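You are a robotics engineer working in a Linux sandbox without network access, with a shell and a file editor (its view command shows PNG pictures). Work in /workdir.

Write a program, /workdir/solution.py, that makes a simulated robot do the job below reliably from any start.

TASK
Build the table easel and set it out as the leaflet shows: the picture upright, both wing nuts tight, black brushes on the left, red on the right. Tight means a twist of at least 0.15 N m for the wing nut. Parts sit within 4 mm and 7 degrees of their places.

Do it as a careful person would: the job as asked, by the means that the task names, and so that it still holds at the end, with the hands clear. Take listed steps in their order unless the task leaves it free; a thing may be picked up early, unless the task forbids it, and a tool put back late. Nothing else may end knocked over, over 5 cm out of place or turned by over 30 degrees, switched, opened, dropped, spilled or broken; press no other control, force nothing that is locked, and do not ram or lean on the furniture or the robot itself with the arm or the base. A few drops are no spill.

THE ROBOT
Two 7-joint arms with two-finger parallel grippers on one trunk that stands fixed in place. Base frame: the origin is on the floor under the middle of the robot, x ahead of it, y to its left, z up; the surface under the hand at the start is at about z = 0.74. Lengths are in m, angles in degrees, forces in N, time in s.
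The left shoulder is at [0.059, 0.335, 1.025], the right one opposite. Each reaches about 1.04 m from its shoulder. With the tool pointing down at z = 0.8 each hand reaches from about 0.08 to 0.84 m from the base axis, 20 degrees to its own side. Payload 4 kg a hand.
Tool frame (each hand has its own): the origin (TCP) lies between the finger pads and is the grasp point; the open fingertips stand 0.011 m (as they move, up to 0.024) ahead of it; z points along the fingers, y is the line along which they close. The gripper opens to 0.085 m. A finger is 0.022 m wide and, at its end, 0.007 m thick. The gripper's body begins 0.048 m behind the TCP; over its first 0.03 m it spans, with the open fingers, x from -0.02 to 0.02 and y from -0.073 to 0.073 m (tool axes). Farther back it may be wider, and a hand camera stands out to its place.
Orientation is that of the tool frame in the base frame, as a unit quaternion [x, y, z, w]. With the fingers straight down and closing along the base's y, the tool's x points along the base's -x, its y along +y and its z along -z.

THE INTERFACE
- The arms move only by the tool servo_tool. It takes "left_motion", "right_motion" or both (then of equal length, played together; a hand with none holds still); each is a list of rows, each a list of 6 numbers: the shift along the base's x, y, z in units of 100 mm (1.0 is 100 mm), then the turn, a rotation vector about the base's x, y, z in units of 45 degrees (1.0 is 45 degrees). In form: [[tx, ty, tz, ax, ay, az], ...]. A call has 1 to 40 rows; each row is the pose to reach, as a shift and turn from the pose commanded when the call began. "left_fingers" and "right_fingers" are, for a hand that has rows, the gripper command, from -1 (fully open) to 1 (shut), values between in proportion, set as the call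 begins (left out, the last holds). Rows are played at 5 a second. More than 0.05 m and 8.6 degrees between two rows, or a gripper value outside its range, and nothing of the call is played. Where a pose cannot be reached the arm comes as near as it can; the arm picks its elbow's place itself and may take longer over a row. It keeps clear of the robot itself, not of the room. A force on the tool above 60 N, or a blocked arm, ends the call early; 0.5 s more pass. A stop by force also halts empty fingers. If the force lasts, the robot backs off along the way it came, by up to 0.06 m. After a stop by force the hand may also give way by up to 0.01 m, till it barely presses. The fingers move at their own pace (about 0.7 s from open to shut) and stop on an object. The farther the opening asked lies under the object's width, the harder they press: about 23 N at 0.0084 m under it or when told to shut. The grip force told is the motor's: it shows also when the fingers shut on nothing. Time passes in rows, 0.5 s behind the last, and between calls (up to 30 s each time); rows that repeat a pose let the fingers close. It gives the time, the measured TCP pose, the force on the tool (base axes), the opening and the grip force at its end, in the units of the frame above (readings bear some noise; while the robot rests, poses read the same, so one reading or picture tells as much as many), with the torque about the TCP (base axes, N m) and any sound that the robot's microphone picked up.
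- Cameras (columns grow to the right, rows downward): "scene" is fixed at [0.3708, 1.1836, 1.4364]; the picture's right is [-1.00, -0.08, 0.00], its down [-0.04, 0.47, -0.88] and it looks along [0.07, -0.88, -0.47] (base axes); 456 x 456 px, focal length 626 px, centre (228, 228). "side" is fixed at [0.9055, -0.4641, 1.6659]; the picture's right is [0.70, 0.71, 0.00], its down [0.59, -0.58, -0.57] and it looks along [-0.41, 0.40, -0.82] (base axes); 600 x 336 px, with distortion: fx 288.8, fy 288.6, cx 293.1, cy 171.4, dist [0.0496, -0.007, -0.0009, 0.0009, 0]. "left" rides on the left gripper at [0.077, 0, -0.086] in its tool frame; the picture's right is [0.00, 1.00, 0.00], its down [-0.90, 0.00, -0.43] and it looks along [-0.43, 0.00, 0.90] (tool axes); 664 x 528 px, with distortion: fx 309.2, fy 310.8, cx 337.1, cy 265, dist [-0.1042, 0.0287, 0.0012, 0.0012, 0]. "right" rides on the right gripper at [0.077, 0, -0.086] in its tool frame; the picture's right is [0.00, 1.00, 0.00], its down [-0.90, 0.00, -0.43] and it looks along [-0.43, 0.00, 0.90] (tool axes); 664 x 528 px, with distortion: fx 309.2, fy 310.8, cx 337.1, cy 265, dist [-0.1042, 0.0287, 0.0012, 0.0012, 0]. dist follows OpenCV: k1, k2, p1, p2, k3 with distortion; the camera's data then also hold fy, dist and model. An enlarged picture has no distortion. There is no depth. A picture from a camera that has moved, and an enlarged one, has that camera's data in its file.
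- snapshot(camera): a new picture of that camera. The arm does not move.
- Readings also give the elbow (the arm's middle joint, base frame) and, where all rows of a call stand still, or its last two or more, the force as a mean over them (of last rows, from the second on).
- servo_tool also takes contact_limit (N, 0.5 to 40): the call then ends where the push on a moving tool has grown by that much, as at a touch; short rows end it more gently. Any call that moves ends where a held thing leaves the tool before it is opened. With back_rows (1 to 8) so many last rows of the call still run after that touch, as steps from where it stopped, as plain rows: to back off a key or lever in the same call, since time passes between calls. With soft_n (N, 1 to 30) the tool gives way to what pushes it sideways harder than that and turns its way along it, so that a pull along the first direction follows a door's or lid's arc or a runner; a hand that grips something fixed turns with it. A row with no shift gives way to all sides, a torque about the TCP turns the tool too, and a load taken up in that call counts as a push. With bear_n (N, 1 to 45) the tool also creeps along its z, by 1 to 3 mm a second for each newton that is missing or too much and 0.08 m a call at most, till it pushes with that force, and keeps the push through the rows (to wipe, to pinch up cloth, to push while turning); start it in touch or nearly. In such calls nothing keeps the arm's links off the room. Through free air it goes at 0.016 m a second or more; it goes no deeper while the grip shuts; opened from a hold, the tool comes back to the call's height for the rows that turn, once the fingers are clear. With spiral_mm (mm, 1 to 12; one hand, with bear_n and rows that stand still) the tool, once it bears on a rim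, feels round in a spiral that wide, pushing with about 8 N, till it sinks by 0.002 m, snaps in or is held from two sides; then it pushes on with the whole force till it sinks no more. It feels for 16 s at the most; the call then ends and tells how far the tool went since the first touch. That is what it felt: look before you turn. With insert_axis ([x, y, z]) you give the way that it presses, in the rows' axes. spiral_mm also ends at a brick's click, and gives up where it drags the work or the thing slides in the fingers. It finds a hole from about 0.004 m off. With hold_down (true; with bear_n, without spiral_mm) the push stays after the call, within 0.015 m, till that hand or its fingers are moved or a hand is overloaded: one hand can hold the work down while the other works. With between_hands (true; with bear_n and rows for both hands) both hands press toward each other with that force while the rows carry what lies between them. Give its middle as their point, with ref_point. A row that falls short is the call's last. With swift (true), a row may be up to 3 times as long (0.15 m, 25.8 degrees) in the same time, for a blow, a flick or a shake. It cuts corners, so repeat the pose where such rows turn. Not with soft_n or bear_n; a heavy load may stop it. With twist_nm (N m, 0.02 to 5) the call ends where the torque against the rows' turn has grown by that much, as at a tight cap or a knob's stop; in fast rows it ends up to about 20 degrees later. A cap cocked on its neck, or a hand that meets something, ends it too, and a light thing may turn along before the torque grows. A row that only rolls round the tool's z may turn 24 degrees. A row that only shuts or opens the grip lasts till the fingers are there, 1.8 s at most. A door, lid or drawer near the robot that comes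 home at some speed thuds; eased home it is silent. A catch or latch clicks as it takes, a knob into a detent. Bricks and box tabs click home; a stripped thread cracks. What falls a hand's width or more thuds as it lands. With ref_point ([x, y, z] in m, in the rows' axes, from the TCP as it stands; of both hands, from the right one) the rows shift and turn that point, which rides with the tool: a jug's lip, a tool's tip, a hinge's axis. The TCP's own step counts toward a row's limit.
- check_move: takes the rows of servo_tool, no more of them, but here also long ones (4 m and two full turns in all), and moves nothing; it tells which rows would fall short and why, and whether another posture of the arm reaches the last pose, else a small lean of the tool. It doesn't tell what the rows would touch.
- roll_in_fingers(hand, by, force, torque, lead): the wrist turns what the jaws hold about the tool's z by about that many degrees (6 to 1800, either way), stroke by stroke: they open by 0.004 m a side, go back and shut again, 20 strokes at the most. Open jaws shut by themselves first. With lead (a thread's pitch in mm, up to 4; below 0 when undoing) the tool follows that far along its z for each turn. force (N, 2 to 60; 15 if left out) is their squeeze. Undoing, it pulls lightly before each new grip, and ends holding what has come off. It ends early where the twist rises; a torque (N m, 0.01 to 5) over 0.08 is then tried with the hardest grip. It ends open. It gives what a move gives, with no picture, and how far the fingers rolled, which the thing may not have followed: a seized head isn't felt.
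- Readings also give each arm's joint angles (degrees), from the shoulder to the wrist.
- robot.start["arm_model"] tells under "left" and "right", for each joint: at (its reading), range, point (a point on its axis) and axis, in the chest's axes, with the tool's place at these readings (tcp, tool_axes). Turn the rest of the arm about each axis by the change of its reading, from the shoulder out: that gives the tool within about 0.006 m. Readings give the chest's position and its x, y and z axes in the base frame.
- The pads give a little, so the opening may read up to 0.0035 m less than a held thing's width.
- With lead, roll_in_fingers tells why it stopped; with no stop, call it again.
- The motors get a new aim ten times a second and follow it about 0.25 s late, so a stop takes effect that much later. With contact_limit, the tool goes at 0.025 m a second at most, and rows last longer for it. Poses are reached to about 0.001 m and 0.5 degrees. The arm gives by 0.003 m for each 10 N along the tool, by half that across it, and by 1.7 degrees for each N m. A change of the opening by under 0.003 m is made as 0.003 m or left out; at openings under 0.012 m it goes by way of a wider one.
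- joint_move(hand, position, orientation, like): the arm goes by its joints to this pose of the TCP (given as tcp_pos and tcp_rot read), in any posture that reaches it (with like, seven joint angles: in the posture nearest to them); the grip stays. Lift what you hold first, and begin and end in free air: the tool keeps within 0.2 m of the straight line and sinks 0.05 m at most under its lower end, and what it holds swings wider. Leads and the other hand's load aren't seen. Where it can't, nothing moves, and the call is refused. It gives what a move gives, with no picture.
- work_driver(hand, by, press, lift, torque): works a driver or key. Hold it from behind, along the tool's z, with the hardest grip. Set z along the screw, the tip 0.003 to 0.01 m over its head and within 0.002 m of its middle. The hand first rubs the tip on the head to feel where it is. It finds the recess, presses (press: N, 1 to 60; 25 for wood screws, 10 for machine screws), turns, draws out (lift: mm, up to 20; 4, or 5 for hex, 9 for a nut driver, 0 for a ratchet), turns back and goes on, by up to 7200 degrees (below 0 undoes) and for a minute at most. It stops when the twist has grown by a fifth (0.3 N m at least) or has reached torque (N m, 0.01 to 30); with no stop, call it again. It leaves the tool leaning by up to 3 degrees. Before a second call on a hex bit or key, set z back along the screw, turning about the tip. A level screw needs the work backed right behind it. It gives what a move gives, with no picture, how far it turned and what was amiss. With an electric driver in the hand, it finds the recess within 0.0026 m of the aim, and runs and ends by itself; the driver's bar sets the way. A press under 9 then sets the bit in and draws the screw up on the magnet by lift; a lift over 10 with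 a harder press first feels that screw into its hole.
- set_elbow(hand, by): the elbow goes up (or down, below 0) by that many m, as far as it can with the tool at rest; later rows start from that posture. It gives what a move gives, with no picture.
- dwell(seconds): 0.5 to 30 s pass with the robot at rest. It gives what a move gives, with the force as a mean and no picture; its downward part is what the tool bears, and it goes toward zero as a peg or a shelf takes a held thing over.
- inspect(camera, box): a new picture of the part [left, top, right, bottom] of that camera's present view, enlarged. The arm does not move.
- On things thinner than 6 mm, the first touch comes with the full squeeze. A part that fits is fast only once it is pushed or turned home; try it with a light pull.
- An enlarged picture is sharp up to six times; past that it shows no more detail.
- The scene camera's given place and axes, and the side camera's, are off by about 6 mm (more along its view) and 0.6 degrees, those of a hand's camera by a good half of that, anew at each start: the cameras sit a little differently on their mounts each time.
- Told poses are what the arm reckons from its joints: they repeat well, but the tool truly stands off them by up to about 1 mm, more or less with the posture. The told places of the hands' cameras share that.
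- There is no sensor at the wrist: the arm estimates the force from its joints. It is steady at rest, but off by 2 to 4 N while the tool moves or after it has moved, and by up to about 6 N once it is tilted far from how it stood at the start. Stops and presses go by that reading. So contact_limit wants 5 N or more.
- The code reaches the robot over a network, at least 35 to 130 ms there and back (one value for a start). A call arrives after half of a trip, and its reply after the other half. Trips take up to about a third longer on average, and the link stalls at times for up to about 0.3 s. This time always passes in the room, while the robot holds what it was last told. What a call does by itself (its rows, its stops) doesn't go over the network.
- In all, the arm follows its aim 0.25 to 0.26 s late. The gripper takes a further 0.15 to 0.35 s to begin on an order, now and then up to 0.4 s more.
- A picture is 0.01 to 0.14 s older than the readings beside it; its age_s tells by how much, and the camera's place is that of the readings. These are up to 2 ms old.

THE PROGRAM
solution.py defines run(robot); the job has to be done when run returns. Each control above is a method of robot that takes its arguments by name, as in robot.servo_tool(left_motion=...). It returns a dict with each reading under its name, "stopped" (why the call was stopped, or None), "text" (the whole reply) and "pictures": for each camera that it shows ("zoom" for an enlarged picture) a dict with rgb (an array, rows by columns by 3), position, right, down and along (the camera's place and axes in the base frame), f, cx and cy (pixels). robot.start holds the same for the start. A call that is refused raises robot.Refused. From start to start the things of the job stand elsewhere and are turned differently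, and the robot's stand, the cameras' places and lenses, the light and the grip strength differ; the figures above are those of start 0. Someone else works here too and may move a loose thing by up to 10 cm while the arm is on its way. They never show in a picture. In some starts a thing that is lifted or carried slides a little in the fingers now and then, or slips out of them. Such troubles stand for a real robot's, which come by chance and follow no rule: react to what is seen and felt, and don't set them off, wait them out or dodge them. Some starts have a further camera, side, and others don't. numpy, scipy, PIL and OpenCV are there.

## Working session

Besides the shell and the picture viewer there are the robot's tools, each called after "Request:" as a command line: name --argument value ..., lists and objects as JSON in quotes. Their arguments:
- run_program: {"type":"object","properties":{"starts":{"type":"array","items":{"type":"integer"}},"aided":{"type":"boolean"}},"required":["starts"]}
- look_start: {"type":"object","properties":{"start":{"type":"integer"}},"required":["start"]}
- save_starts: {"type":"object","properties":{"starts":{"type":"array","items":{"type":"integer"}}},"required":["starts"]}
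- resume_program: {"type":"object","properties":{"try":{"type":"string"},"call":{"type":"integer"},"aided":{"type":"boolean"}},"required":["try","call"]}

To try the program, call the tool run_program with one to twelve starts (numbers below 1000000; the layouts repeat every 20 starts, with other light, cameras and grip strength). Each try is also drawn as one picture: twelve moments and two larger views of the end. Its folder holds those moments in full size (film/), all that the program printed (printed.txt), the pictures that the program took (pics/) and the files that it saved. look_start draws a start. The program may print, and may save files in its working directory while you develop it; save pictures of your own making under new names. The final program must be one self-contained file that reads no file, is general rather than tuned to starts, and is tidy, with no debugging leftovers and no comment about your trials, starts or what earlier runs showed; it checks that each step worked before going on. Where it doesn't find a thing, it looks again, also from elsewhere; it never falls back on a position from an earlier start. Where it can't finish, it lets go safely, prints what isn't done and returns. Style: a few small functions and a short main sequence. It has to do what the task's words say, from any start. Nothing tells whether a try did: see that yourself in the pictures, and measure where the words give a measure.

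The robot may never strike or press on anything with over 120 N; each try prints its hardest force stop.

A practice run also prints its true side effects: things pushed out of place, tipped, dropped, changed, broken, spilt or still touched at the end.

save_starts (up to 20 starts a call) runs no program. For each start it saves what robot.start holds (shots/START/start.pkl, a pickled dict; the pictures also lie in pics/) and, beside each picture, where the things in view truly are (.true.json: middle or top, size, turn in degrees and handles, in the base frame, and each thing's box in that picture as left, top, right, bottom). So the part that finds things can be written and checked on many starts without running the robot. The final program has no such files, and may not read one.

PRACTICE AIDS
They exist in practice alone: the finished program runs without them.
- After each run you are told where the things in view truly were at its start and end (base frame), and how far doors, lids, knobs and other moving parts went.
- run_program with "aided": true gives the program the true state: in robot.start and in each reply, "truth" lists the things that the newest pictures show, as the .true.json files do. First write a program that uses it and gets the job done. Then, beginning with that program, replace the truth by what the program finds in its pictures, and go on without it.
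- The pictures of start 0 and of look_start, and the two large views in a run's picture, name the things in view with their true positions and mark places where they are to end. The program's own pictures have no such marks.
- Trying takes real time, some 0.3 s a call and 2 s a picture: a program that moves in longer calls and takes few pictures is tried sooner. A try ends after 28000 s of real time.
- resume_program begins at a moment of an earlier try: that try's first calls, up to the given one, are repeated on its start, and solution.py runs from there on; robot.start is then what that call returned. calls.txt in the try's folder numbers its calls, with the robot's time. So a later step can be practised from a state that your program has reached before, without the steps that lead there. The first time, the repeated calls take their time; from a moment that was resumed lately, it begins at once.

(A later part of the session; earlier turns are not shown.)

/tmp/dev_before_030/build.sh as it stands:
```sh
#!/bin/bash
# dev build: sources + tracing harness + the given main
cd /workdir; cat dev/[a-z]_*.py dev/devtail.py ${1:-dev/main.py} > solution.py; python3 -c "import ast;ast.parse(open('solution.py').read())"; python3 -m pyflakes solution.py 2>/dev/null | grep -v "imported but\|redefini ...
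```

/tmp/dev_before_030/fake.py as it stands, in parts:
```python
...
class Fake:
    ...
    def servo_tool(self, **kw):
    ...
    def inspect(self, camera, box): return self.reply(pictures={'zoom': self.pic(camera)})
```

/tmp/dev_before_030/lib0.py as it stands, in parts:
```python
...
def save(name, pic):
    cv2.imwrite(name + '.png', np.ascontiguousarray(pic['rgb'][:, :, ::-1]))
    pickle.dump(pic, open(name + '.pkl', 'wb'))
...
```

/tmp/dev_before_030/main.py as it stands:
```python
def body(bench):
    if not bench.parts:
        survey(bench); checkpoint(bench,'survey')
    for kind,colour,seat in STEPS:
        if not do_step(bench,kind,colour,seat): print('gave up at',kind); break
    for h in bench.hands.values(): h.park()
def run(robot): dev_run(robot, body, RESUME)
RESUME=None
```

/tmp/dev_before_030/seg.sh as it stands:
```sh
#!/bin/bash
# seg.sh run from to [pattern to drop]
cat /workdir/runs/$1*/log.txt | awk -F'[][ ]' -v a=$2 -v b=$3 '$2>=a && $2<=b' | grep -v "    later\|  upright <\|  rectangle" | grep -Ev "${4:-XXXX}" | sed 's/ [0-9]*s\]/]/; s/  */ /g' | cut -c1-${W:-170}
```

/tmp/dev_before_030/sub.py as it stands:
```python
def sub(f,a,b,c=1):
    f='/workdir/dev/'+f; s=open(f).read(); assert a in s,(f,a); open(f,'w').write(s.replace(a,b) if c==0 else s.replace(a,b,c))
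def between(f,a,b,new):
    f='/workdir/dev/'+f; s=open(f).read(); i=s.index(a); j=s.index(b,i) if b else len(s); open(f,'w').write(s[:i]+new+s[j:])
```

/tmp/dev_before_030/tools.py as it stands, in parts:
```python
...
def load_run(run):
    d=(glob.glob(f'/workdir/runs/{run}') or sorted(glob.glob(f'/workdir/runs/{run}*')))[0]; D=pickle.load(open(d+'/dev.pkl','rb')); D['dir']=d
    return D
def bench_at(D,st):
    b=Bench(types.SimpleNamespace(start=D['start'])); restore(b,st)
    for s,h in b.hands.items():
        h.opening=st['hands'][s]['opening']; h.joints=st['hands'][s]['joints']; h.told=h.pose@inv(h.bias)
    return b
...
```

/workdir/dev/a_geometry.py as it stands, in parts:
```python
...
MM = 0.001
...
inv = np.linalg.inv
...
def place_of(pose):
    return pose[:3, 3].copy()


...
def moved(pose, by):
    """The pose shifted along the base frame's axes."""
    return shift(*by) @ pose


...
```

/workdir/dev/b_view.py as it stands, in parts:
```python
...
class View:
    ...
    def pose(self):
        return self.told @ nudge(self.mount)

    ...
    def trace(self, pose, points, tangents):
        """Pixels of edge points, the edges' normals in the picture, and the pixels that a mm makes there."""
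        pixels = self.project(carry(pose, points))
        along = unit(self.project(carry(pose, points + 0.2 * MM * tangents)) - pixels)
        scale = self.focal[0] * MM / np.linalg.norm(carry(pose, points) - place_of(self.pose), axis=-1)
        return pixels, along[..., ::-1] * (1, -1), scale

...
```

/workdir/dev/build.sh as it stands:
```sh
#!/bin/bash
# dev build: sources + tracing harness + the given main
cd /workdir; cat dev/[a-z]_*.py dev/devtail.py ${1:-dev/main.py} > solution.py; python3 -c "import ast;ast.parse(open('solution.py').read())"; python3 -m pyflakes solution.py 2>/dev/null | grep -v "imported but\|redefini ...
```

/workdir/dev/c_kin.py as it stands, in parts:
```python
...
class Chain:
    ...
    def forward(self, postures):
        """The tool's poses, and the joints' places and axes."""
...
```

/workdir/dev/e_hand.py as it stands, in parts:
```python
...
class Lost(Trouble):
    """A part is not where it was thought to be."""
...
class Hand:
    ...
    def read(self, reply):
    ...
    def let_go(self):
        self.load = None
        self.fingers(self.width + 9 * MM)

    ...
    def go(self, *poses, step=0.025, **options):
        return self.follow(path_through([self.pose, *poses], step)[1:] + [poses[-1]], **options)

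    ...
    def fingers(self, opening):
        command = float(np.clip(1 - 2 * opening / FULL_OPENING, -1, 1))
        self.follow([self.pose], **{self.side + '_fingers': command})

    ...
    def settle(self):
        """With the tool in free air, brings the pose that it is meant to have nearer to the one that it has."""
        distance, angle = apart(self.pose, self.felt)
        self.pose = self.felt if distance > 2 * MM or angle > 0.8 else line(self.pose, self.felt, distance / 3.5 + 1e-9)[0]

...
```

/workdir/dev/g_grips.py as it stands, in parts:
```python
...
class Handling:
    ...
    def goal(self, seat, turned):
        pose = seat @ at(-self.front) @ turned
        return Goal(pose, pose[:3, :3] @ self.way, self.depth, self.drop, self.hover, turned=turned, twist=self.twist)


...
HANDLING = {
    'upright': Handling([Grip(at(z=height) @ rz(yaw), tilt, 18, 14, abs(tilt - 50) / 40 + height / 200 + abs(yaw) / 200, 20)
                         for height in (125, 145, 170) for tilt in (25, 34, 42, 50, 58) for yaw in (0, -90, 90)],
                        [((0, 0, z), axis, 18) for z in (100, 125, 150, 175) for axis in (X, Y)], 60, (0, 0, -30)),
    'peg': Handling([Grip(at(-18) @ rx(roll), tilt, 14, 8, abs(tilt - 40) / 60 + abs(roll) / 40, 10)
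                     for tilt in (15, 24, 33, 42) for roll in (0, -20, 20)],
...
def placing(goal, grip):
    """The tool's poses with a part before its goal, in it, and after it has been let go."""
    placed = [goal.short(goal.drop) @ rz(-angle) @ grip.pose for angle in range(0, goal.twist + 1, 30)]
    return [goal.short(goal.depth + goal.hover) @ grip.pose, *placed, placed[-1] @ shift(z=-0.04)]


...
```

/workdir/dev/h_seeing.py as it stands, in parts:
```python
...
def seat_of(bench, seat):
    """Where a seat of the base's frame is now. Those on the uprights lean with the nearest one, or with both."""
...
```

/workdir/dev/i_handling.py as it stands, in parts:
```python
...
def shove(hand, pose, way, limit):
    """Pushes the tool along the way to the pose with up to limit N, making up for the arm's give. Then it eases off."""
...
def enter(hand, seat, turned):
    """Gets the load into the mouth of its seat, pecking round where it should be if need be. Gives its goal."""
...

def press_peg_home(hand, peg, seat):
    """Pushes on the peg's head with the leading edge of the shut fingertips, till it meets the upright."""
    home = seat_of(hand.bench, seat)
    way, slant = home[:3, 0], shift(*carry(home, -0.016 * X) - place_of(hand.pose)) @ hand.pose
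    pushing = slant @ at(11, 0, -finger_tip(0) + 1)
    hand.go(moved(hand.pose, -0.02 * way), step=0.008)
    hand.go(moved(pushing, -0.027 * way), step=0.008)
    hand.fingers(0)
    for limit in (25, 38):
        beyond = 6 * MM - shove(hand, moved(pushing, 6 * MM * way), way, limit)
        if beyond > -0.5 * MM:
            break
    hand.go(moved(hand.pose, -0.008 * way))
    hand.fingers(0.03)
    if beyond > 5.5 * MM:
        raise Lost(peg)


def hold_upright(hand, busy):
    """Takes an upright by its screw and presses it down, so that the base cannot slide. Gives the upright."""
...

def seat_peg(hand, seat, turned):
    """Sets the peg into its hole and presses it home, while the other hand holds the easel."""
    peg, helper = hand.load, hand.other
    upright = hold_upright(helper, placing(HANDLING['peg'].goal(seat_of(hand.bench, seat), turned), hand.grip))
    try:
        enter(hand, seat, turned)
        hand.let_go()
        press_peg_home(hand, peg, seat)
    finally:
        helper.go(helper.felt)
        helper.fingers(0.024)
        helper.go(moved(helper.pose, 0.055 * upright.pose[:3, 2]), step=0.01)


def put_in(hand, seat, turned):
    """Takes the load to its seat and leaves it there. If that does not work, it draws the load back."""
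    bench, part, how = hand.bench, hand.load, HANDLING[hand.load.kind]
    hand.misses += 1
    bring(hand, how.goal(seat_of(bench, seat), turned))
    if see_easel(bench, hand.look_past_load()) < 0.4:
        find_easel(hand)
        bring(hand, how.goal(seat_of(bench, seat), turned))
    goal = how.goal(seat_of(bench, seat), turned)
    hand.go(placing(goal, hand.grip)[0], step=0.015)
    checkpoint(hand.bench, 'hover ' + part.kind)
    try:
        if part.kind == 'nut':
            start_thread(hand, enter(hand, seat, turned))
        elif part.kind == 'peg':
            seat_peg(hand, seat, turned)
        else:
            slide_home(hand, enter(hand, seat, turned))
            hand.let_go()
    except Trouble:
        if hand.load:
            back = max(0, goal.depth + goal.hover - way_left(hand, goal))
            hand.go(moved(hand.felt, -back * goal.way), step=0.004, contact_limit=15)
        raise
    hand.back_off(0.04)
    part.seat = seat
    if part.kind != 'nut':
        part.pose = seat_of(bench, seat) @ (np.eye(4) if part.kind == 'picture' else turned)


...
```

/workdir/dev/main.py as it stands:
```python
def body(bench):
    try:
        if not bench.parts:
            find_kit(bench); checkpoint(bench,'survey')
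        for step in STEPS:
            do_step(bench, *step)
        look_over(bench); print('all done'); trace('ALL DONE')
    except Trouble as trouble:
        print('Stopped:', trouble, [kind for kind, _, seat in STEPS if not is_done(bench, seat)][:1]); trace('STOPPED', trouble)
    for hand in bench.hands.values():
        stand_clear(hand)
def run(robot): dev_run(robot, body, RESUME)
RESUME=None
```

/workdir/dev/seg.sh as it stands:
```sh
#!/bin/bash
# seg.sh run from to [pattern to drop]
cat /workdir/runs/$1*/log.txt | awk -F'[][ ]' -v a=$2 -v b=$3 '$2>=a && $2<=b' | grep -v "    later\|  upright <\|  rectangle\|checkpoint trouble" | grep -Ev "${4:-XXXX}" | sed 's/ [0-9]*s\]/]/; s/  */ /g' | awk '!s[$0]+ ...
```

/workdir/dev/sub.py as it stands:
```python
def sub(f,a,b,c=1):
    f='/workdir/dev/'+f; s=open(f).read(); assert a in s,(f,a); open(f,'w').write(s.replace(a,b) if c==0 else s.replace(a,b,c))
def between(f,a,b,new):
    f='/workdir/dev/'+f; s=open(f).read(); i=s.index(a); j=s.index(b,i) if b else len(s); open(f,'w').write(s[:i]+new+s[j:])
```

View /tmp/a.png

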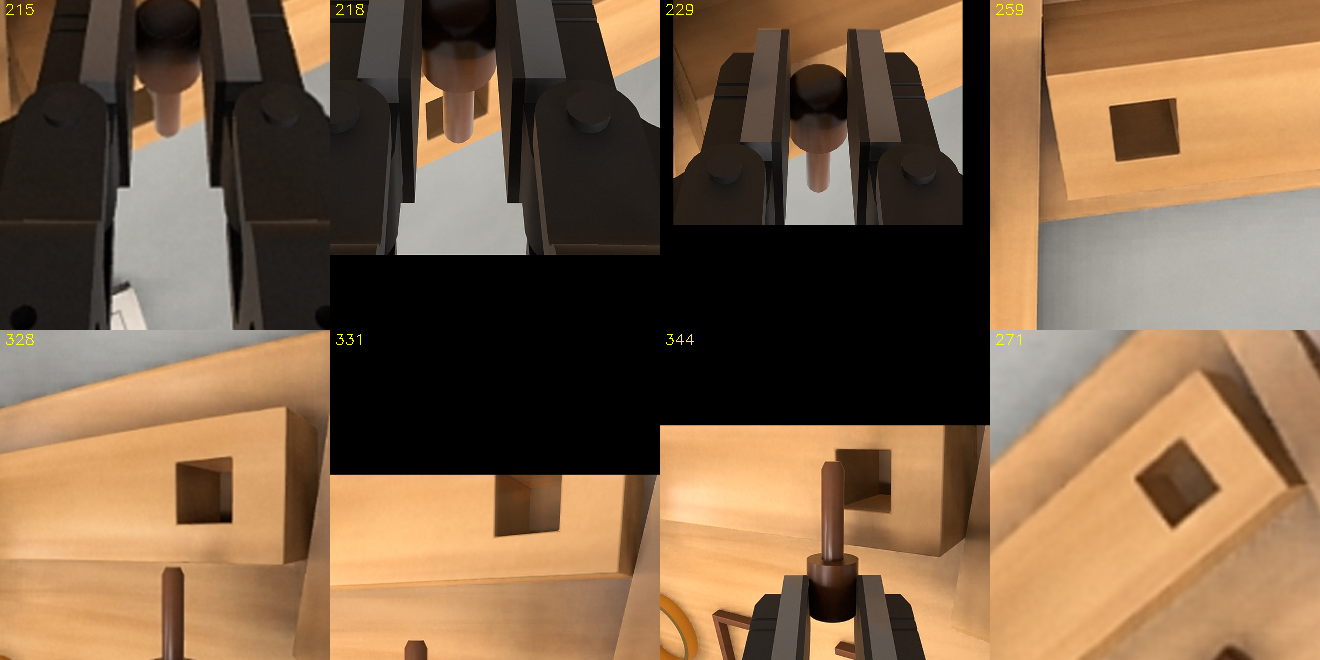

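```bash
cd /workdir; dev/seg.sh 032_start46 128 206 "creep|held|  \* servo_tool TOUCH" | cut -c1-190 | head -24; grep -h "  upright <" runs/032_start46/log.txt | sed 's/ [0-9]*s\]/]/' | awk -F'[][]' '$2>128 && $2<220' | tr -s ' '; sed -n '178,192p' runs/032_start46/calls.txt | cut -c1-150; python3 - <<'EOF'
import pickle
D=pickle.load(open('/workdir/runs/032_start46/dev.pkl','rb')); print([(l['n'],l['side'][0]) for l in D['looks'] if 128<l['n']<207])
EOF
```

```text
[130] group base 3 inf <0.6 -1.2 1.0|-0.1 0.1 0.2> 0.792
[131] === checkpoint hover peg
[132] hold left 3.19 -0.06 <-1.5 2.6 230.4|142.5 -82.3 31.6>
[138] group base 3 inf <0.4 1.0 -0.3|-0.1 -0.1 -0.2> 0.661
[138] group base 3 inf <0.1 0.0 -0.2|-0.0 -0.0 -0.0> 0.637
[141] holding 5.7 [ 3.4 4.1 31.6] <5.7 -7.9 -0.5|-1.9 -1.5 0.2>
[143] aside [ 23.56 -4.21 -12.14]
[146] group base 3 inf <-0.6 -0.9 0.8|-0.1 0.1 0.3> 0.782
[146] group base 3 0.085 <0.1 0.1 -0.2|0.0 0.0 -0.2> 0.914
[148] lined <-0.7 -0.7 0.6|-0.0 0.2 0.2>
[150] peck 0
[157] shove -1.85 7.09 [-0.26 0.56 -0.87] [-0.07 -1.3 -1.09]
[178] shove 0.0511 23.8 [-0.66 -0.27 -3.18] [-1.32 0.77 -5.54]
[184] TROUBLE peg the peg is not where it was
[188] TROUBLE peg there is no room for the hand
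[189] group base 4 inf <1.1 1.2 0.1|-0.2 -0.1 -0.2> 0.422
[189] group base 4 inf <2.3 0.4 0.4|0.0 0.2 -1.0> 0.731
[189] seated peg <0.2 0.8 -0.1|0.0 -0.2 -0.3> 0.825
[189] === checkpoint done peg
[189] plan peg 5.13 11 right <-22.9 6.3 17.2|-3.8 162.7 -28.7> <0.0 0.0 0.0|45.0 0.0 0.0>
[198] group peg 1 inf <1.0 0.6 0.4|0.0 -0.0 -1.7> 0.929
[201] gripped 14 14 [ 0.9 1.5 -2. ]
[206] group base 4 inf <-0.4 -0.3 0.2|-0.2 -0.1 0.1> 0.788
[130] upright <-0.2 -0.2 -0.0|0.2 1.2 0.2> 0.742
[130] upright <0.1 -0.1 0.1|-0.1 1.2 -0.1> 0.895
[138] upright <0.0 0.0 -0.0|0.3 1.2 0.2> 0.647
[138] upright <-0.0 0.0 0.0|-0.1 1.2 -0.1> 0
[146] upright <-0.2 -0.2 -0.0|0.4 1.2 0.2> 0.784
[146] upright <-0.0 0.1 0.1|-0.1 1.2 0.0> 0.9
[189] upright <-0.0 -0.0 0.0|0.5 1.2 0.2> 0.209
[189] upright <-0.0 -0.0 0.0|-0.2 1.2 -0.1> 1
[206] upright <-0.0 -0.0 0.0|0.9 1.1 0.1> 0.308
[206] upright <-0.0 0.1 0.0|-0.3 1.3 -0.2> 0.925
[210] upright <-0.1 0.0 -0.0|0.8 1.2 0.2> 0.333
[210] upright <0.0 0.0 0.0|-0.3 1.3 -0.1> 0.702
[218] upright <0.1 -0.1 0.1|0.9 1.4 0.2> 0.0444
[218] upright <-0.1 0.1 0.0|-0.3 1.4 -0.3> 0.975
178 279.6 s servo_tool
179 281.4 s servo_tool
180 282.3 s servo_tool
181 283.5 s servo_tool
182 284.4 s servo_tool
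183 286.1 s servo_tool
184 288.0 s servo_tool
185 288.8 s servo_tool
186 290.4 s servo_tool
187 291.2 s servo_tool
188 292.8 s servo_tool
189 296.4 s snapshot
190 302.5 s servo_tool
191 304.7 s joint_move
192 307.0 s joint_move
[(129, 'r'), (130, 'r'), (138, 'l'), (143, 'r'), (145, 'r'), (146, 'r'), (159, 'r'), (189, 'r'), (198, 'r'), (203, 'r'), (205, 'r'), (206, 'r')]
```

```bash
cd /workdir; ls runs/032_start46/film; python3 dev/show.py 032_start46 3 440 all 138 189p 206p
```

```text
00_0s.png
01_44s.png
02_104s.png
03_146s.png
04_242s.png
05_338s.png
06_534s.png
07_738s.png
08_911s.png
09_1067s.png
10_1319s.png
11_1512s.png
```

View /tmp/a.png

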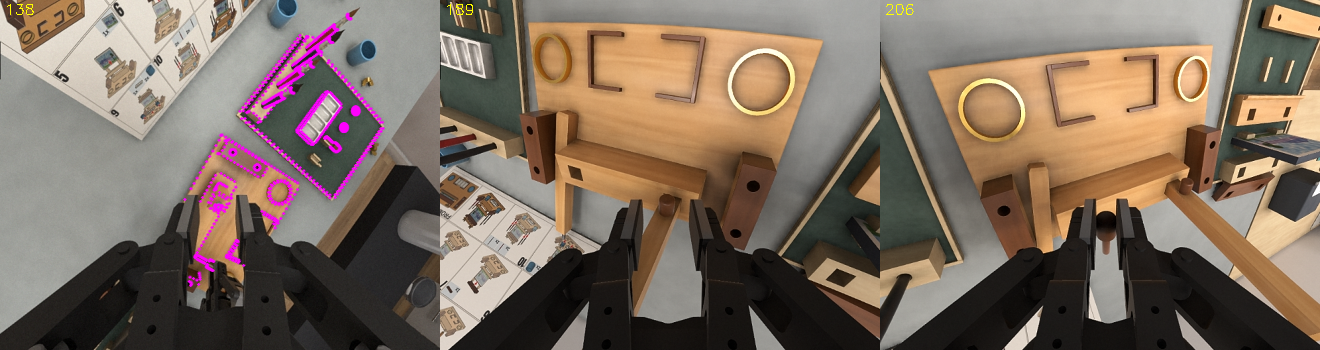

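```bash
cd /workdir; cat > solution.py <<'EOF'
import numpy as np
from PIL import Image
def run(robot):
    ims=[]
    def show(tag,r):
        print(tag,r['time'],np.round(np.array(r['left_tcp_pos'])*1000,1),r['left_ft_force'],r['left_opening'],r['stopped'])
        ims.append(Image.fromarray(robot.inspect(camera='scene',box=[110,130,230,290])['pictures']['zoom']['rgb']).resize((300,400)))
    show('start',robot.start)
    show('zero',robot.servo_tool(left_motion=[[0]*6]*2))
    show('open',robot.servo_tool(left_motion=[[0]*6],left_fingers=1-2*.024/.0853))
    u=np.array([np.sin(np.radians(12.2))*np.cos(.1),np.sin(np.radians(12.2))*np.sin(.1),np.cos(np.radians(12.2))])*.55
    show('up',robot.servo_tool(left_motion=[[*(u*min(k,6)/6),0,0,0] for k in range(1,8)]))
    M=Image.new('RGB',(1200,400))
    for i,m in enumerate(ims): M.paste(m,(300*i,0))
    M.save('seq.png')
EOF
```

```text
(no output)
```

Request:
resume_program --try "032_start46" --call 181

```text
start 46: the program ran to its end; ended at 288 s after 7 calls; force stops 0; side effects: none; picture: runs/033_start46/film.png
truly, at the start (base frame, m): easel base middle [0.515, -0.038, 0.77], turned -82.0 degrees; easel upright middle [0.595, 0.343, 0.859], turned -90.0 degrees; ledge peg middle [0.434, -0.265, 0.761], turned -90.0 degrees; steel washer middle [0.43, -0.365, 0.756], turned -90.0 degrees; blue water pot middle [0.504, -0.518, 0.761], turned 138.0 degrees; easel upright middle [0.595, 0.223, 0.859], turned -90.0 degrees; ledge peg middle [0.434, -0.315, 0.761], turned -90.0 degrees; steel washer middle [0.43, -0.415, 0.756], turned -90.0 degrees; blue water pot middle [0.692, -0.444, 0.761], turned -175.0 degrees; easel ledge middle [0.487, 0.283, 0.757], turned -90.0 degrees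; painted landscape block middle [0.542, 0.283, 0.798], turned -90.0 degrees; easel clamp bar middle [0.647, 0.289, 0.752], turned -95.0 degrees; easel head rail middle [0.359, 0.284, 0.758], turned -90.0 degrees; four well china palette middle [0.491, -0.34, 0.754], turned -90.0 degrees; black mop paintbrush middle [0.608, -0.265, 0.83], turned -90.0 degrees; black mop paintbrush middle [0.608, -0.365, 0.83], turned -90.0 degrees
truly, at the end (base frame, m): easel base middle [0.518, -0.036, 0.77], turned -84.0 degrees; easel upright middle [0.585, 0.033, 0.875], turned -84.0 degrees; ledge peg middle [0.569, 0.031, 0.815], turned -84.0 degrees; steel washer middle [0.43, -0.365, 0.756], turned -90.0 degrees; blue water pot middle [0.504, -0.518, 0.761], turned 138.0 degrees; easel upright middle [0.71, -0.108, 0.814], turned -13.0 degrees; ledge peg middle [0.434, -0.315, 0.761], turned -90.0 degrees; blue water pot middle [0.692, -0.444, 0.761], turned -175.0 degrees; easel ledge middle [0.487, 0.283, 0.757], turned -90.0 degrees; painted landscape block middle [0.542, 0.283, 0.798], turned -90.0 degrees; easel clamp bar middle [0.646, 0.289, 0.752], turned -95.0 degrees; easel head rail middle [0.359, 0.284, 0.758], turned -90.0 degrees; four well china palette middle [0.491, -0.34, 0.754], turned -90.0 degrees; black mop paintbrush middle [0.608, -0.265, 0.83], turned -90.0 degrees; black mop paintbrush middle [0.608, -0.365, 0.83], turned -90.0 degrees; red sable paintbrush middle [0.608, -0.315, 0.826], turned -90.0 degrees
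start 283.5 [620.7 -81.3 990.8] [5.0, 2.6, 32.1] 0.0057 None
zero 284.5 [620.7 -81.3 990.8] [5.0, 2.6, 32.2] 0.0057 None
open 286.4 [621.1 -81.5 990.5] [0.0, 0.7, -3.0] 0.0239 None
up 288.4 [ 624.2  -80.5 1011.4] [-1.4, 1.8, -1.1] 0.0239 None
```

View /workdir/runs/033_start46/seq.png

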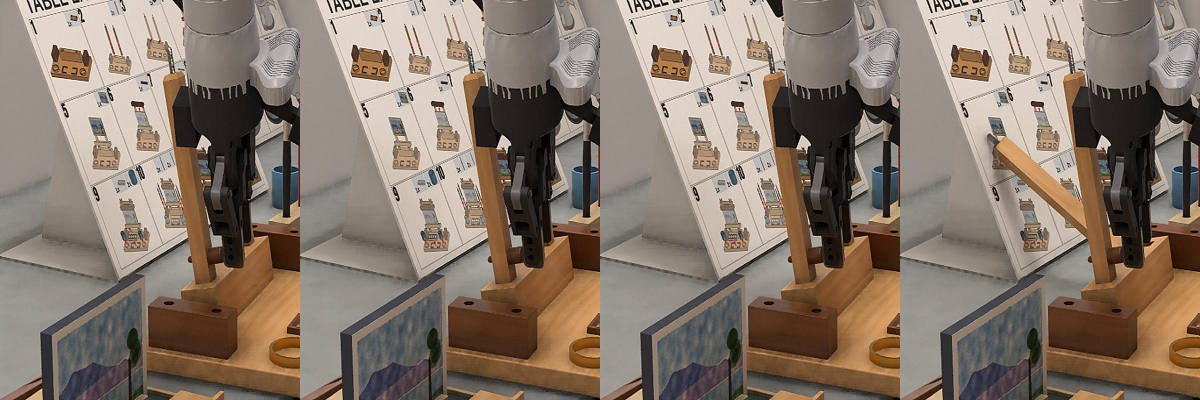

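```bash
cd /workdir; cat > /tmp/hh.py <<'EOF'
exec(open('/workdir/dev/tools.py').read())
import re
for d in sorted(glob.glob('/workdir/runs/032_*')):
    D=load_run(d.split('/')[-1]); out=[]
    for m in re.finditer(r'\[(\d+) \d+s\] === checkpoint (done peg|trouble)',open(d+'/log.txt').read()):
        n=int(m[1])
        if n>310 or n not in D['states']: continue
        b=bench_at(D,D['states'][n])
        for h in b.hands.values():
            e=(place_of(h.chain.forward(h.joints)[0][0])-place_of(h.pose))*1000
            if np.linalg.norm(e)>4: out.append((n,h.side,e.round().tolist()))
    print(d[-2:],out[:3])
EOF
dev/build.sh; python3 /tmp/hh.py; cat > solution.py <<'EOF'
import numpy as np
def run(robot):
    def show(tag,r):
        print(tag,r['time'],np.round(np.array(r['left_tcp_pos'])*1000,1),r['left_ft_force'],r['left_opening'],r['stopped'],[l for l in r['text'].split('\n') if not l.startswith(('left','right','time','chest'))][:3])
    show('zero',robot.servo_tool(left_motion=[[0]*6]*2))
    show('open',robot.servo_tool(left_motion=[[0]*6],left_fingers=1-2*.024/.0853))
    u=np.array([np.sin(np.radians(12.2))*np.cos(.1),np.sin(np.radians(12.2))*np.sin(.1),np.cos(np.radians(12.2))])*.09
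    for k in range(6): show('up',robot.servo_tool(left_motion=[[*u,0,0,0]]))
EOF
```

```text
42 [(223, 'left', [-8.0, -2.0, -33.0])]
45 [(217, 'right', [-6.0, 0.0, -26.0]), (288, 'left', [-6.0, 2.0, -23.0])]
46 [(184, 'left', [-7.0, -0.0, -32.0]), (251, 'left', [-5.0, 0.0, -26.0])]
49 [(202, 'left', [-5.0, 0.0, -27.0]), (265, 'left', [-5.0, 1.0, -27.0])]
53 []
54 [(206, 'left', [-3.0, -0.0, -21.0]), (272, 'left', [-4.0, 0.0, -21.0])]
55 [(229, 'right', [-3.0, -0.0, -20.0]), (296, 'right', [-3.0, 1.0, -20.0])]
56 [(220, 'right', [-3.0, -1.0, -19.0]), (220, 'right', [-3.0, -1.0, -19.0])]
57 [(203, 'left', [-5.0, 0.0, -29.0])]
59 [(233, 'right', [-6.0, 1.0, -18.0]), (302, 'right', [-5.0, -0.0, -19.0]), (302, 'right', [-5.0, -0.0, -19.0])]
```

Request:
resume_program --try "032_start46" --call 181

```text
start 46: the program ran to its end; ended at 291 s after 8 calls; force stops 0; side effects: none; picture: runs/034_start46/film.png
truly, at the start (base frame, m): easel base middle [0.515, -0.038, 0.77], turned -82.0 degrees; easel upright middle [0.595, 0.343, 0.859], turned -90.0 degrees; ledge peg middle [0.434, -0.265, 0.761], turned -90.0 degrees; steel washer middle [0.43, -0.365, 0.756], turned -90.0 degrees; blue water pot middle [0.504, -0.518, 0.761], turned 138.0 degrees; easel upright middle [0.595, 0.223, 0.859], turned -90.0 degrees; ledge peg middle [0.434, -0.315, 0.761], turned -90.0 degrees; steel washer middle [0.43, -0.415, 0.756], turned -90.0 degrees; blue water pot middle [0.692, -0.444, 0.761], turned -175.0 degrees; easel ledge middle [0.487, 0.283, 0.757], turned -90.0 degrees; painted landscape block middle [0.542, 0.283, 0.798], turned -90.0 degrees; easel clamp bar middle [0.647, 0.289, 0.752], turned -95.0 degrees; easel head rail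 middle [0.359, 0.284, 0.758], turned -90.0 degrees; four well china palette middle [0.491, -0.34, 0.754], turned -90.0 degrees; black mop paintbrush middle [0.608, -0.265, 0.83], turned -90.0 degrees; black mop paintbrush middle [0.608, -0.365, 0.83], turned -90.0 degrees
truly, at the end (base frame, m): easel base middle [0.518, -0.036, 0.77], turned -84.0 degrees; easel upright middle [0.585, 0.033, 0.875], turned -84.0 degrees; ledge peg middle [0.569, 0.031, 0.815], turned -84.0 degrees; steel washer middle [0.43, -0.365, 0.756], turned -90.0 degrees; blue water pot middle [0.504, -0.518, 0.761], turned 138.0 degrees; easel upright middle [0.706, -0.101, 0.836], turned -85.0 degrees; ledge peg middle [0.434, -0.315, 0.761], turned -90.0 degrees; steel washer middle [0.43, -0.415, 0.756], turned -90.0 degrees; blue water pot middle [0.692, -0.444, 0.761], turned -175.0 degrees; easel ledge middle [0.487, 0.283, 0.757], turned -90.0 degrees; painted landscape block middle [0.542, 0.283, 0.798], turned -90.0 degrees; easel clamp bar middle [0.646, 0.289, 0.752], turned -95.0 degrees; easel head rail middle [0.359, 0.284, 0.758], turned -90.0 degrees; four well china palette middle [0.491, -0.34, 0.754], turned -90.0 degrees; black mop paintbrush middle [0.608, -0.265, 0.83], turned -90.0 degrees; black mop paintbrush middle [0.608, -0.365, 0.83], turned -90.0 degrees
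zero 284.4 [620.7 -81.3 990.8] [5.1, 2.7, 32.2] 0.0057 None []
open 286.1 [621.5 -81.4 990.5] [-0.1, 1.1, -2.2] 0.0239 None []
up 286.8 [614.7 -81.4 968.2] [1.2, 1.7, 0.1] 0.0247 None []
up 287.6 [616.5 -81.4 974.6] [-0.6, 1.1, -1.4] 0.0247 None []
up 288.3 [618.1 -81.5 984.2] [-0.6, 1.8, -0.5] 0.0244 None []
up 289.1 [620.2 -80.3 993.7] [0.2, 1.3, -2.1] 0.0244 None []
up 289.8 [ 621.6  -81.  1002.3] [0.1, 0.4, -0.8] 0.0239 None []
up 290.6 [ 624.4  -80.3 1010.1] [0.4, 1.4, -2.6] 0.0239 None []
```

```bash
cd /workdir; python3 - <<'EOF'
exec(open('/workdir/dev/sub.py').read())
sub('i_handling.py',"""    for limit in (25, 38):
        beyond = 6 * MM - shove(hand, moved(pushing, 6 * MM * way), way, limit)
        if beyond > -0.5 * MM:
            break
    hand.go(moved(hand.pose, -0.008 * way))
    hand.fingers(0.03)
    if beyond > 5.5 * MM:
        raise Lost(peg)
""","""    for limit in (25, 38):
        if shove(hand, moved(pushing, 6 * MM * way), way, limit) < 6.5 * MM:
            break
    hand.go(moved(hand.pose, -0.008 * way))
    hand.fingers(0.03)
""")
sub('i_handling.py',"def press_peg_home(hand, peg, seat):","def press_peg_home(hand, seat):")
between('i_handling.py',"def seat_peg(","def put_in(",'''def leave_upright(hand, upright):
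    """Takes the spring out of the arm before the fingers open, lest they plunge, and lifts them off the screw."""
    up = upright.pose[:3, 2]
    for _ in range(8):
        if hand.force @ up > 4:
            hand.go(moved(hand.pose, max(2, 0.4 * hand.force @ up) * MM * up))
    trace('unloaded', hand.force @ up, inv(upright.pose) @ hand.felt)
    hand.pose = hand.felt
    hand.fingers(0.032)
    hand.go(moved(hand.pose, 0.055 * up), step=0.01)
    hand.settle()


def seat_peg(hand, seat, turned):
    """Sets the peg into its hole and presses it home, while the other hand holds the easel."""
    upright = hold_upright(hand.other, placing(HANDLING['peg'].goal(seat_of(hand.bench, seat), turned), hand.grip))
    try:
        enter(hand, seat, turned)
        hand.let_go()
        press_peg_home(hand, seat)
    finally:
        leave_upright(hand.other, upright)


''')
EOF
dev/seg.sh 032_start42 713 880 "creep|group|  \* servo_tool TOUCH" | cut -c1-160 | head -56; grep "group base" runs/032_start42/log.txt | awk '{gsub(/[<|]/," "); if ($7*$7+$8*$8>9) print}' | head
```

```text
[713] === checkpoint done nut
[718] recognise nut <422.0 -550.0 740.0|0.0 0.0 0.0> <418.1 -541.0 748.4|61.7 77.0 -61.9> 0.894 0.469 [0.35 0.35 0.34 0.87 0.89 0.89 0.86 0.86 0.46 0.81 0.81 0.
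[718] plan nut inf 0
[718] plan nut 5.07 26 right <-20.1 -0.7 17.9|-139.9 -2.4 -111.5> <505.4 -388.6 746.1|0.0 0.0 90.0>
[729] gripped 31.9 32 [2.6 0.7 1.1]
[731] held nut <-0.2 -0.1 0.2|0.1 0.4 -0.0> 0.833
[733] held nut <-0.1 -0.1 0.2|0.0 0.2 0.0> 0.864
[735] feed -0.0515 <0.0 0.4 -0.1|0.1 0.1 -0.1>
[737] === checkpoint set down nut
[737] plan nut 5.51 4 right <0.0 -4.7 29.1|-111.6 -111.6 -27.8> <0.0 0.0 0.0|0.0 0.0 -20.0>
[744] TROUBLE nut the nut is not where it was
[752] recognise nut <505.0 -388.1 740.0|0.0 0.0 0.0> <505.7 -388.3 745.9|-1.2 -1.0 92.3> 0.712 0.356 [0.71 0.71 0.66 0.36 0.32 0.34 0.29 0.33 0.32 0.38 0.38 0.3
[752] plan nut 6.03 6 right <0.0 -4.7 29.1|-111.6 -111.6 -27.8> <0.0 0.0 0.0|0.0 0.0 -20.0>
[755] TROUBLE nut the nut is not where it was
[763] recognise nut <505.2 -388.2 740.0|0.0 0.0 0.0> <503.8 -388.3 744.4|-3.2 4.2 -87.5> 0.769 0.199 [0.76 0.77 0.59 0.43 0.32 0.29 0.32 0.39 0.24 0.35 0.33 0.3
[763] plan nut 6.5 4 right <0.0 -4.7 29.1|-111.6 -111.6 -27.8> <0.0 0.0 0.0|0.0 0.0 -20.0>
[772] gripped 14.5 14 [ 1.1 -1.3 2.3]
[774] held nut <-0.4 -0.1 0.0|0.0 -0.0 -0.1> 0.823
[776] held nut <2.1 0.1 -7.3|0.1 7.7 0.0> 0.791
[776] SLID
[776] TROUBLE nut the arm cannot reach there
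[777] held nut <-0.3 0.0 0.4|0.1 -0.1 0.0> 0.721
[777] plan nut inf 0
[777] plan nut 5.77 26 right <-0.1 -2.1 22.0|-116.2 -116.3 -21.0> <460.4 -118.6 740.0|0.0 0.0 60.0>
[779] held nut <-0.3 0.1 0.4|0.1 -0.1 0.0> 0.651
[781] feed 0.803 <0.7 -0.5 0.8|0.1 -0.2 -0.1>
[783] === checkpoint set down nut
[783] plan nut 3.54 5 right <0.0 7.4 28.4|105.4 -105.4 36.3> <0.0 0.0 0.0|0.0 0.0 140.0>
[797] gripped 14.5 14 [ 0.3 -1.1 -0.5]
[799] held nut <-0.5 0.0 0.2|0.1 -0.0 -0.1> 0.807
[801] held nut <-0.2 -0.0 0.2|0.1 0.0 -0.1> 0.852
[803] === checkpoint hover nut
[805] aside [-14.61 -2.91 -22.32]
[807] held nut <-0.8 -0.0 -0.0|0.1 -0.1 -0.1> 0.807
[808] stud <0.0 0.1 0.0|0.0 0.0 -0.0> 1
[810] lined <-0.2 -0.8 0.7|0.2 0.0 0.1>
[812] * servo_tool stopped in row 17 (right hand): TOUCH
[813] * servo_tool stopped in row 10 (right hand): TOUCH
[814] * servo_tool stopped in row 10 (right hand): TOUCH
[814] feed 6.99 <-0.2 -0.3 7.0|-0.4 0.0 -0.1>
[815] tip -2.01
[818] peck 0
[819] feed 5.99 <-0.0 0.4 6.0|0.2 -0.1 -0.2>
[820] * servo_tool stopped in row 16 (right hand): the torque grew by the amount asked; the commanded pose is now the measured one
[822] TROUBLE nut the nut did not catch its thread
[823] * servo_tool stopped in row 4 (right hand): the held thing left the tool; the commanded pose is now the measured one
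[823] TROUBLE nut the nut is not where it was
[829] seated2 nut <1.3 0.7 -0.3|0.1 -0.1 -0.1> 0.159
[834] recognise nut <719.5 -146.6 740.0|0.0 0.0 0.0> <706.0 -160.1 758.0|0.0 0.0 0.0> 0 0 [0. 0. 0. 0. 0. 0. 0. 0. 0. 0. 0. 0.]
[847] recognise nut <610.0 -206.0 740.0|0.0 0.0 0.0> <604.3 -203.2 759.3|4.8 -0.5 31.8> 0.32 0.451 [0.21 0.23 0.32 0.17 0.19 0.18 0.22 0.22 0.2 0.23 0.23 0.24]
[853] recognise nut <586.0 10.0 740.0|0.0 0.0 0.0> <579.6 23.1 752.4|-4.8 -3.3 -132.4> 0.394 0.415 [0.29 0.27 0.39 0.18 0.27 0.16 0.33 0.24 0.35 0.31 0.27 0.33]
[868] recognise nut <888.0 -428.0 740.0|0.0 0.0 45.0> <897.0 -407.2 747.9|52.4 87.7 -84.0> 0.606 0.12 [0.48 0.48 0.49 0.48 0.61 0.56 0.5 0.46 0.49 0.54 0.48 0.5
[873] recognise nut <540.0 -4.0 740.0|0.0 0.0 0.0> <547.7 -13.7 771.5|-65.3 134.4 22.4> 0.429 0.451 [0.31 0.31 0.35 0.28 0.28 0.24 0.18 0.2 0.26 0.32 0.25 0.43]
[829 1349s]   group base 13 inf  24.8 -6.5 -1.0 0.0 0.1 3.8> 0.578
```

```bash
cd /workdir; grep -h "group nut" runs/032*/log.txt | awk '{printf "%s ",$NF}'; echo; dev/seg.sh 032_start55 464 990 "creep|  \* servo_tool TOUCH|held|group base|checkpoint" | sed 's/ \[[0-9. ]*\]*$//' | cut -c1-135 | head -64
```

```text
0.776 0.917 0.58 0.602 0.591 0.663 0.773 0.824 0.477 1 1 1 1 1 1 1 1 1 0.84 0.867 0.936 0.871 0.157 0.808 0.0248 0.818 0.9 0.84 0.776 0.743 0.0556 0.592 0.486 0.852 0.388 0.274 0.816 0.0748 0.841 0.464 0.389 0.848 0.0283 0.705 0.706 0.776 0.933 0.735 0.782 0.632 0 0.705 0.642 0.639 0.674 0.565 0.631 0.504 0.626 0.541 0.6 0.406 0.988 0.208 0.176 0.833 0.694 
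[464] group upright 9 inf <0.0 0.0 -0.0|0.0 0.1 0.2> 0.686
[464] seated washer <-0.3 -0.2 0.2|0.0 -0.0 -0.0> 0.923
[464] plan washer 1.13 13 right <1.0 -1.8 24.0|-81.0 -140.4 -14.3> <0.0 0.0 0.0|0.0 0.0 0.0>
[467] group washer 1 inf <0.5 0.0 0.1|-0.0 -0.0 -0.0> 1
[470] gripped 16.8 18 [-0.6 0.8 0.9]
[475] group upright 9 inf <0.0 -0.0 -0.0|0.0 -0.0 0.1> 0.779
[478] aside [-16.39 -3.17 -21. ]
[481] group upright 9 inf <0.0 0.0 -0.0|0.1 -0.0 0.1> 0.729
[481] stud <-0.1 -0.5 0.0|0.0 -0.0 -0.0> 0.866
[483] lined <0.1 0.2 0.2|-0.0 0.0 -0.1>
[485] * servo_tool stopped in row 12 (right hand): TOUCH
[486] * servo_tool stopped in row 8 (right hand): TOUCH
[487] * servo_tool stopped in row 7 (right hand): TOUCH
[487] feed 10.7 <-0.1 -0.5 10.7|0.2 -0.1 0.1>
[488] tip -0.312
[489] peck 0
[490] feed 4.48 <-0.5 -0.0 4.5|-0.2 -0.2 -0.5>
[491] feed 4.48 <-0.5 -0.0 4.5|-0.2 -0.2 -0.5>
[494] group upright 10 inf <-0.0 -0.0 -0.0|-0.0 -0.0 -0.1> 0.701
[494] seated washer <-0.1 0.0 0.0|0.1 -0.0 -0.0> 0.962
[507] recognise nut <204.0 -326.0 740.0|0.0 0.0 0.0> <198.2 -323.8 746.9|0.4 92.6 -2.5> 0.784 0.249
[507] plan nut inf 0
[507] plan nut 6.52 26 right <-22.0 -0.5 18.0|-153.2 -1.9 -93.2> <591.1 -85.7 740.0|0.0 0.0 90.0>
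[514] group nut 1 inf <-0.9 -0.1 0.3|-0.0 -0.1 0.7> 0.782
[519] gripped 32 32
[525] feed -0.356 <0.2 -0.0 -0.3|-0.0 0.1 0.1>
[527] plan nut 1.87 11 right <0.0 -3.8 28.3|-122.0 -122.0 -10.7> <0.0 0.0 0.0|0.0 0.0 20.0>
[530] group nut 1 inf <2.5 2.0 0.1|0.0 -0.0 6.7> 0.632
[533] gripped 14.5 14 [-0.6 0.4 2. ]
[536] TROUBLE nut the nut is not where it was
[539] group nut 1 inf <0.0 0.0 0.0|0.0 0.0 0.0> 0
[544] recognise nut <572.2 -48.2 740.0|0.0 0.0 0.0> <585.7 -40.7 740.0|0.0 0.0 180.0> 0 0.000272
[557] recognise nut <658.0 -372.0 740.0|0.0 0.0 0.0> <651.8 -373.9 735.2|-0.2 -3.2 151.0> 0.439 0.101
[567] recognise nut <678.0 -288.0 740.0|0.0 0.0 0.0> <678.6 -287.4 749.4|25.3 119.4 -32.9> 0.556 0.199
[572] recognise nut <668.0 -324.0 740.0|0.0 0.0 0.0> <664.7 -319.8 753.1|-28.5 128.1 29.2> 0.598 0.201
[577] recognise nut <688.0 -222.0 740.0|0.0 0.0 0.0> <685.5 -217.2 739.3|6.2 0.7 14.3> 0.582 0.0285
[604] recognise nut <524.0 -98.0 740.0|0.0 0.0 0.0> <530.8 -105.4 750.3|-127.5 63.9 68.6> 0.851 0
[609] recognise nut <672.0 -308.0 740.0|0.0 0.0 0.0> <676.7 -310.8 738.3|-1.5 0.6 165.6> 0.648 0.138
[614] recognise nut <660.0 -378.0 740.0|0.0 0.0 0.0> <666.9 -386.9 738.8|2.4 5.5 167.1> 0.528 0.175
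[624] recognise nut <700.0 -120.0 740.0|0.0 0.0 0.0> <713.3 -114.3 741.7|3.7 5.9 160.2> 0.606 0.0336
[624] plan nut inf 0
[624] plan push inf
[624] TROUBLE nut the nut is not where it was
[627] group nut 1 inf <-0.0 0.1 -0.0|-0.0 0.0 -2.4> 0.705
[632] recognise nut <676.5 -310.7 740.0|0.0 0.0 0.0> <685.7 -309.4 740.6|-0.0 0.1 -49.0> 0.531 0.244
[645] recognise nut <668.0 -318.0 740.0|0.0 0.0 0.0> <676.9 -310.4 739.1|-1.6 2.7 165.1> 0.629 0.167
[650] recognise nut <648.0 -430.0 740.0|0.0 0.0 0.0> <646.2 -444.7 746.7|-56.8 71.4 43.9> 0.479 0.164
[655] recognise nut <546.0 -594.0 740.0|0.0 0.0 0.0> <544.0 -605.3 741.7|7.1 8.2 26.6> 0.391 0.000249
[660] recognise nut <672.0 -292.0 740.0|0.0 0.0 0.0> <675.5 -297.3 741.4|4.3 3.8 1.6> 0.537 0.248
[673] recognise nut <668.0 -318.0 740.0|0.0 0.0 0.0> <677.9 -308.3 739.2|-3.0 14.7 163.0> 0.714 0.152
[683] recognise nut <642.0 -434.0 740.0|0.0 0.0 0.0> <642.3 -420.9 739.0|16.5 -4.6 -3.3> 0.451 0.0931
[693] recognise nut <672.0 -292.0 740.0|0.0 0.0 0.0> <677.7 -308.8 738.4|-1.1 10.4 163.8> 0.638 0.184
[703] recognise nut <656.0 -370.0 740.0|0.0 0.0 0.0> <662.7 -354.7 752.7|81.3 64.5 -46.4> 0.451 0.142
[703] plan nut inf 0
[703] plan push inf
[703] TROUBLE nut the nut is not where it was
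[706] group nut 1 inf <-0.8 -0.6 -0.1|0.0 0.0 0.9> 0.642
[711] recognise nut <677.8 -306.8 740.0|0.0 0.0 0.0> <679.1 -304.5 738.7|11.9 -4.3 -24.2> 0.66 0.155
[711] plan nut inf 0
[711] plan push inf
[711] TROUBLE nut the nut is not where it was
[714] group nut 1 inf <-0.1 0.3 -0.0|0.0 0.1 -0.0> 0.639
[719] recognise nut <678.1 -306.1 740.0|0.0 0.0 0.0> <677.3 -306.1 740.8|-2.6 10.9 163.3> 0.633 0.152
[737] recognise nut <526.0 -102.0 740.0|0.0 0.0 0.0> <530.9 -105.2 750.6|-127.9 64.1 68.4> 0.86 0
```

```bash
cd /workdir; F="creep|  \* servo_tool TOUCH|held|group base|group upr|checkpoint|aside|stud|lined|feed|tip|peck|stroke| nut <.*> [0-9.]*$|twist|plan nut inf"; dev/seg.sh 032_start49 740 1215 "creep|  \* servo_tool TOUCH|group base|group upr|checkpoint|aside|stud|lined|feed|tip|peck|stroke|twist|plan nut inf" | sed 's/ \[[0-9. ]*\]*$//; s/recognise nut <\([0-9]*\).0 \([-0-9]*\).0 740.0|[^>]*>/rec \1,\2/; s/\(plan nut [0-9.]*\).*/\1/' | awk '{ if ($2=="rec" && $(NF-1)<0.6) next; print}' | cut -c1-110 | head -64; dev/seg.sh 032_start45 768 810 "creep|group base|held|checkpoint|plan" | sed 's/ \[[0-9. ]*\]*$//' | cut -c1-130 | head -12
```

```text
[752] rec 466,-314 <469.9 -307.4 751.9|104.1 56.7 -101.2> 0.883 0.285
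[752] plan nut 13.4
[755] group nut 1 inf <-0.7 -0.3 -0.0|0.0 0.1 2.2> 0.743
[758] gripped 16.8 27.7
[760] held nut <-12.6 0.0 11.2|0.0 18.9 0.0> 0.588
[760] SLID
[761] TROUBLE nut the nut is not where it was
[764] group nut 1 inf <0.2 0.5 0.0|0.0 -0.0 1.7> 0.0556
[769] recognise nut <453.9 -314.5 740.0|0.0 0.0 0.0> <445.4 -305.4 756.8|-39.8 103.4 62.9> 0.407 0.0353
[782] rec 460,-288 <451.1 -292.5 754.7|-61.3 109.0 34.5> 0.772 0.0711
[787] rec 848,-316 <860.6 -307.8 748.3|60.4 92.4 -80.1> 0.609 0.201
[818] rec 460,-286 <451.8 -292.4 757.7|-63.5 112.2 35.2> 0.751 0.0753
[846] rec 850,-340 <861.1 -321.0 749.9|60.5 85.4 -80.3> 0.632 0.185
[878] rec 858,-132 <863.4 -124.2 751.9|-1.4 124.6 4.6> 0.67 0.0268
[986] rec 850,-334 <867.0 -324.5 740.9|-13.2 -6.8 167.6> 0.649 0.179
[986] plan push inf
[986] TROUBLE nut the nut is not where it was
[989] group nut 1 inf <0.9 -1.2 0.0|0.0 -0.0 0.2> 0.592
[994] recognise nut <865.6 -325.1 740.0|0.0 0.0 0.0> <864.5 -335.0 745.3|-8.7 87.9 20.1> 0.552 0.238
[1007] rec 850,-334 <860.9 -321.9 750.5|61.1 84.3 -81.1> 0.646 0.181
[1033] plan push inf
[1033] TROUBLE nut the nut is not where it was
[1036] group nut 1 inf <-0.2 0.2 -0.2|-0.0 0.1 -0.6> 0.486
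[1041] recognise nut <860.9 -330.4 740.0|0.0 0.0 0.0> <866.5 -327.3 740.9|-11.5 -5.1 -4.3> 0.583 0.23
[1088] rec 462,-286 <451.7 -292.0 758.2|-63.1 111.4 33.7> 0.849 0.0864
[1088] plan nut 16.8
[1091] group nut 1 inf <0.3 -0.1 -0.2|-0.0 0.1 -0.3> 0.852
[1095] gripped 9.2 25.7 [ 1. -2.3 11.1]
[1097] held nut <0.3 0.5 0.4|-0.1 0.1 0.0> 0.508
[1099] held nut <1.7 0.4 1.1|-0.1 0.3 0.0> 0.377
[1103] plan nut 8.67
[1106] group nut 1 inf <0.2 0.1 -0.1|0.0 -0.0 -3.1> 0.388
[1106] TROUBLE nut the nut is not where it was
[1109] group nut 1 inf <1.3 0.2 0.0|-0.0 0.0 2.2> 0.274
[1114] recognise nut <473.7 -215.8 740.0|0.0 0.0 0.0> <478.0 -218.3 754.2|-63.3 83.1 82.2> 0.886 0.169
[1114] plan nut 6.02
[1122] group nut 1 inf <-0.6 0.5 -0.3|0.0 0.1 0.5> 0.816
[1125] floor 4 [ 0.41 1.05 -0.54] [-0.4 -0.7 8.1]
[1127] gripped 13.2 32
[1128] TROUBLE nut the nut is not where it was
[1133] group nut 1 inf <1.7 1.2 -0.0|0.0 -0.0 9.2> 0.0748
[1138] recognise nut <477.0 -209.4 740.0|0.0 0.0 0.0> <475.8 -187.4 746.3|-3.3 -7.8 131.6> 0.212 0.00284
[1153] rec 468,-250 <469.6 -242.3 757.8|119.5 70.0 -61.0> 0.809 0.102
[1153] plan nut 16.5
[1156] group nut 1 inf <-0.0 -0.3 0.0|0.0 0.2 0.5> 0.841
[1159] gripped 10 25.4
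[1161] held nut <-0.9 -0.1 -0.6|-0.0 0.6 0.0> 0.716
[1163] held nut <-0.5 -0.0 -2.2|0.0 12.1 -0.1> 0.696
[1163] SLID
[1165] held nut <-0.0 -0.1 -0.1|0.0 0.8 0.0> 0.628
[1167] * servo_tool stopped in row 12 (right hand): TOUCH
[1168] * servo_tool stopped in row 3 (right hand): TOUCH
[1169] * servo_tool stopped in row 3 (right hand): TOUCH
[1171] plan nut 8.77
[1174] group nut 1 inf <0.3 0.4 -0.2|0.0 -0.0 6.5> 0.464
[1174] TROUBLE nut the nut is not where it was
[1177] group nut 1 inf <0.8 0.6 -0.1|0.0 -0.0 -2.8> 0.389
[1182] recognise nut <473.8 -215.6 740.0|0.0 0.0 0.0> <471.7 -220.3 754.5|-31.8 88.4 3.3> 0.876 0.19
[1182] plan nut 5.47
[1185] group nut 1 inf <0.6 0.1 -0.4|-0.0 -0.1 0.1> 0.848
[1188] floor 4 [ 0.43 -0.37 -0.06] [-1.1 0. 11.1]
[1190] gripped 3.6 32 [ 1. -0.4 2.1]
[1191] TROUBLE nut the nut is not where it was
[1196] group nut 1 inf <0.1 0.9 -0.0|-0.0 0.0 1.3> 0.0283
[774] group nut 1 inf <1.7 7.8 0.1|0.1 0.0 1.6> 0.871
[778] floor 4 [-0.92 1.68 1.31] [-2.1 -0.3 12.8]
[780] gripped 15.6 32 [ 1.1 -3.1 16.3]
[781] TROUBLE nut the nut is not where it was
[786] group nut 1 inf <1.2 -1.6 0.1|-0.0 0.0 3.9> 0.157
[791] recognise nut <355.8 -209.3 740.0|0.0 0.0 0.0> <347.1 -227.8 747.5|3.7 -6.1 -172.5> 0.63 0.193
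[809] recognise nut <350.0 -228.0 740.0|0.0 0.0 0.0> <346.5 -228.4 746.7|1.7 3.6 174.3> 0.735 0.208
```

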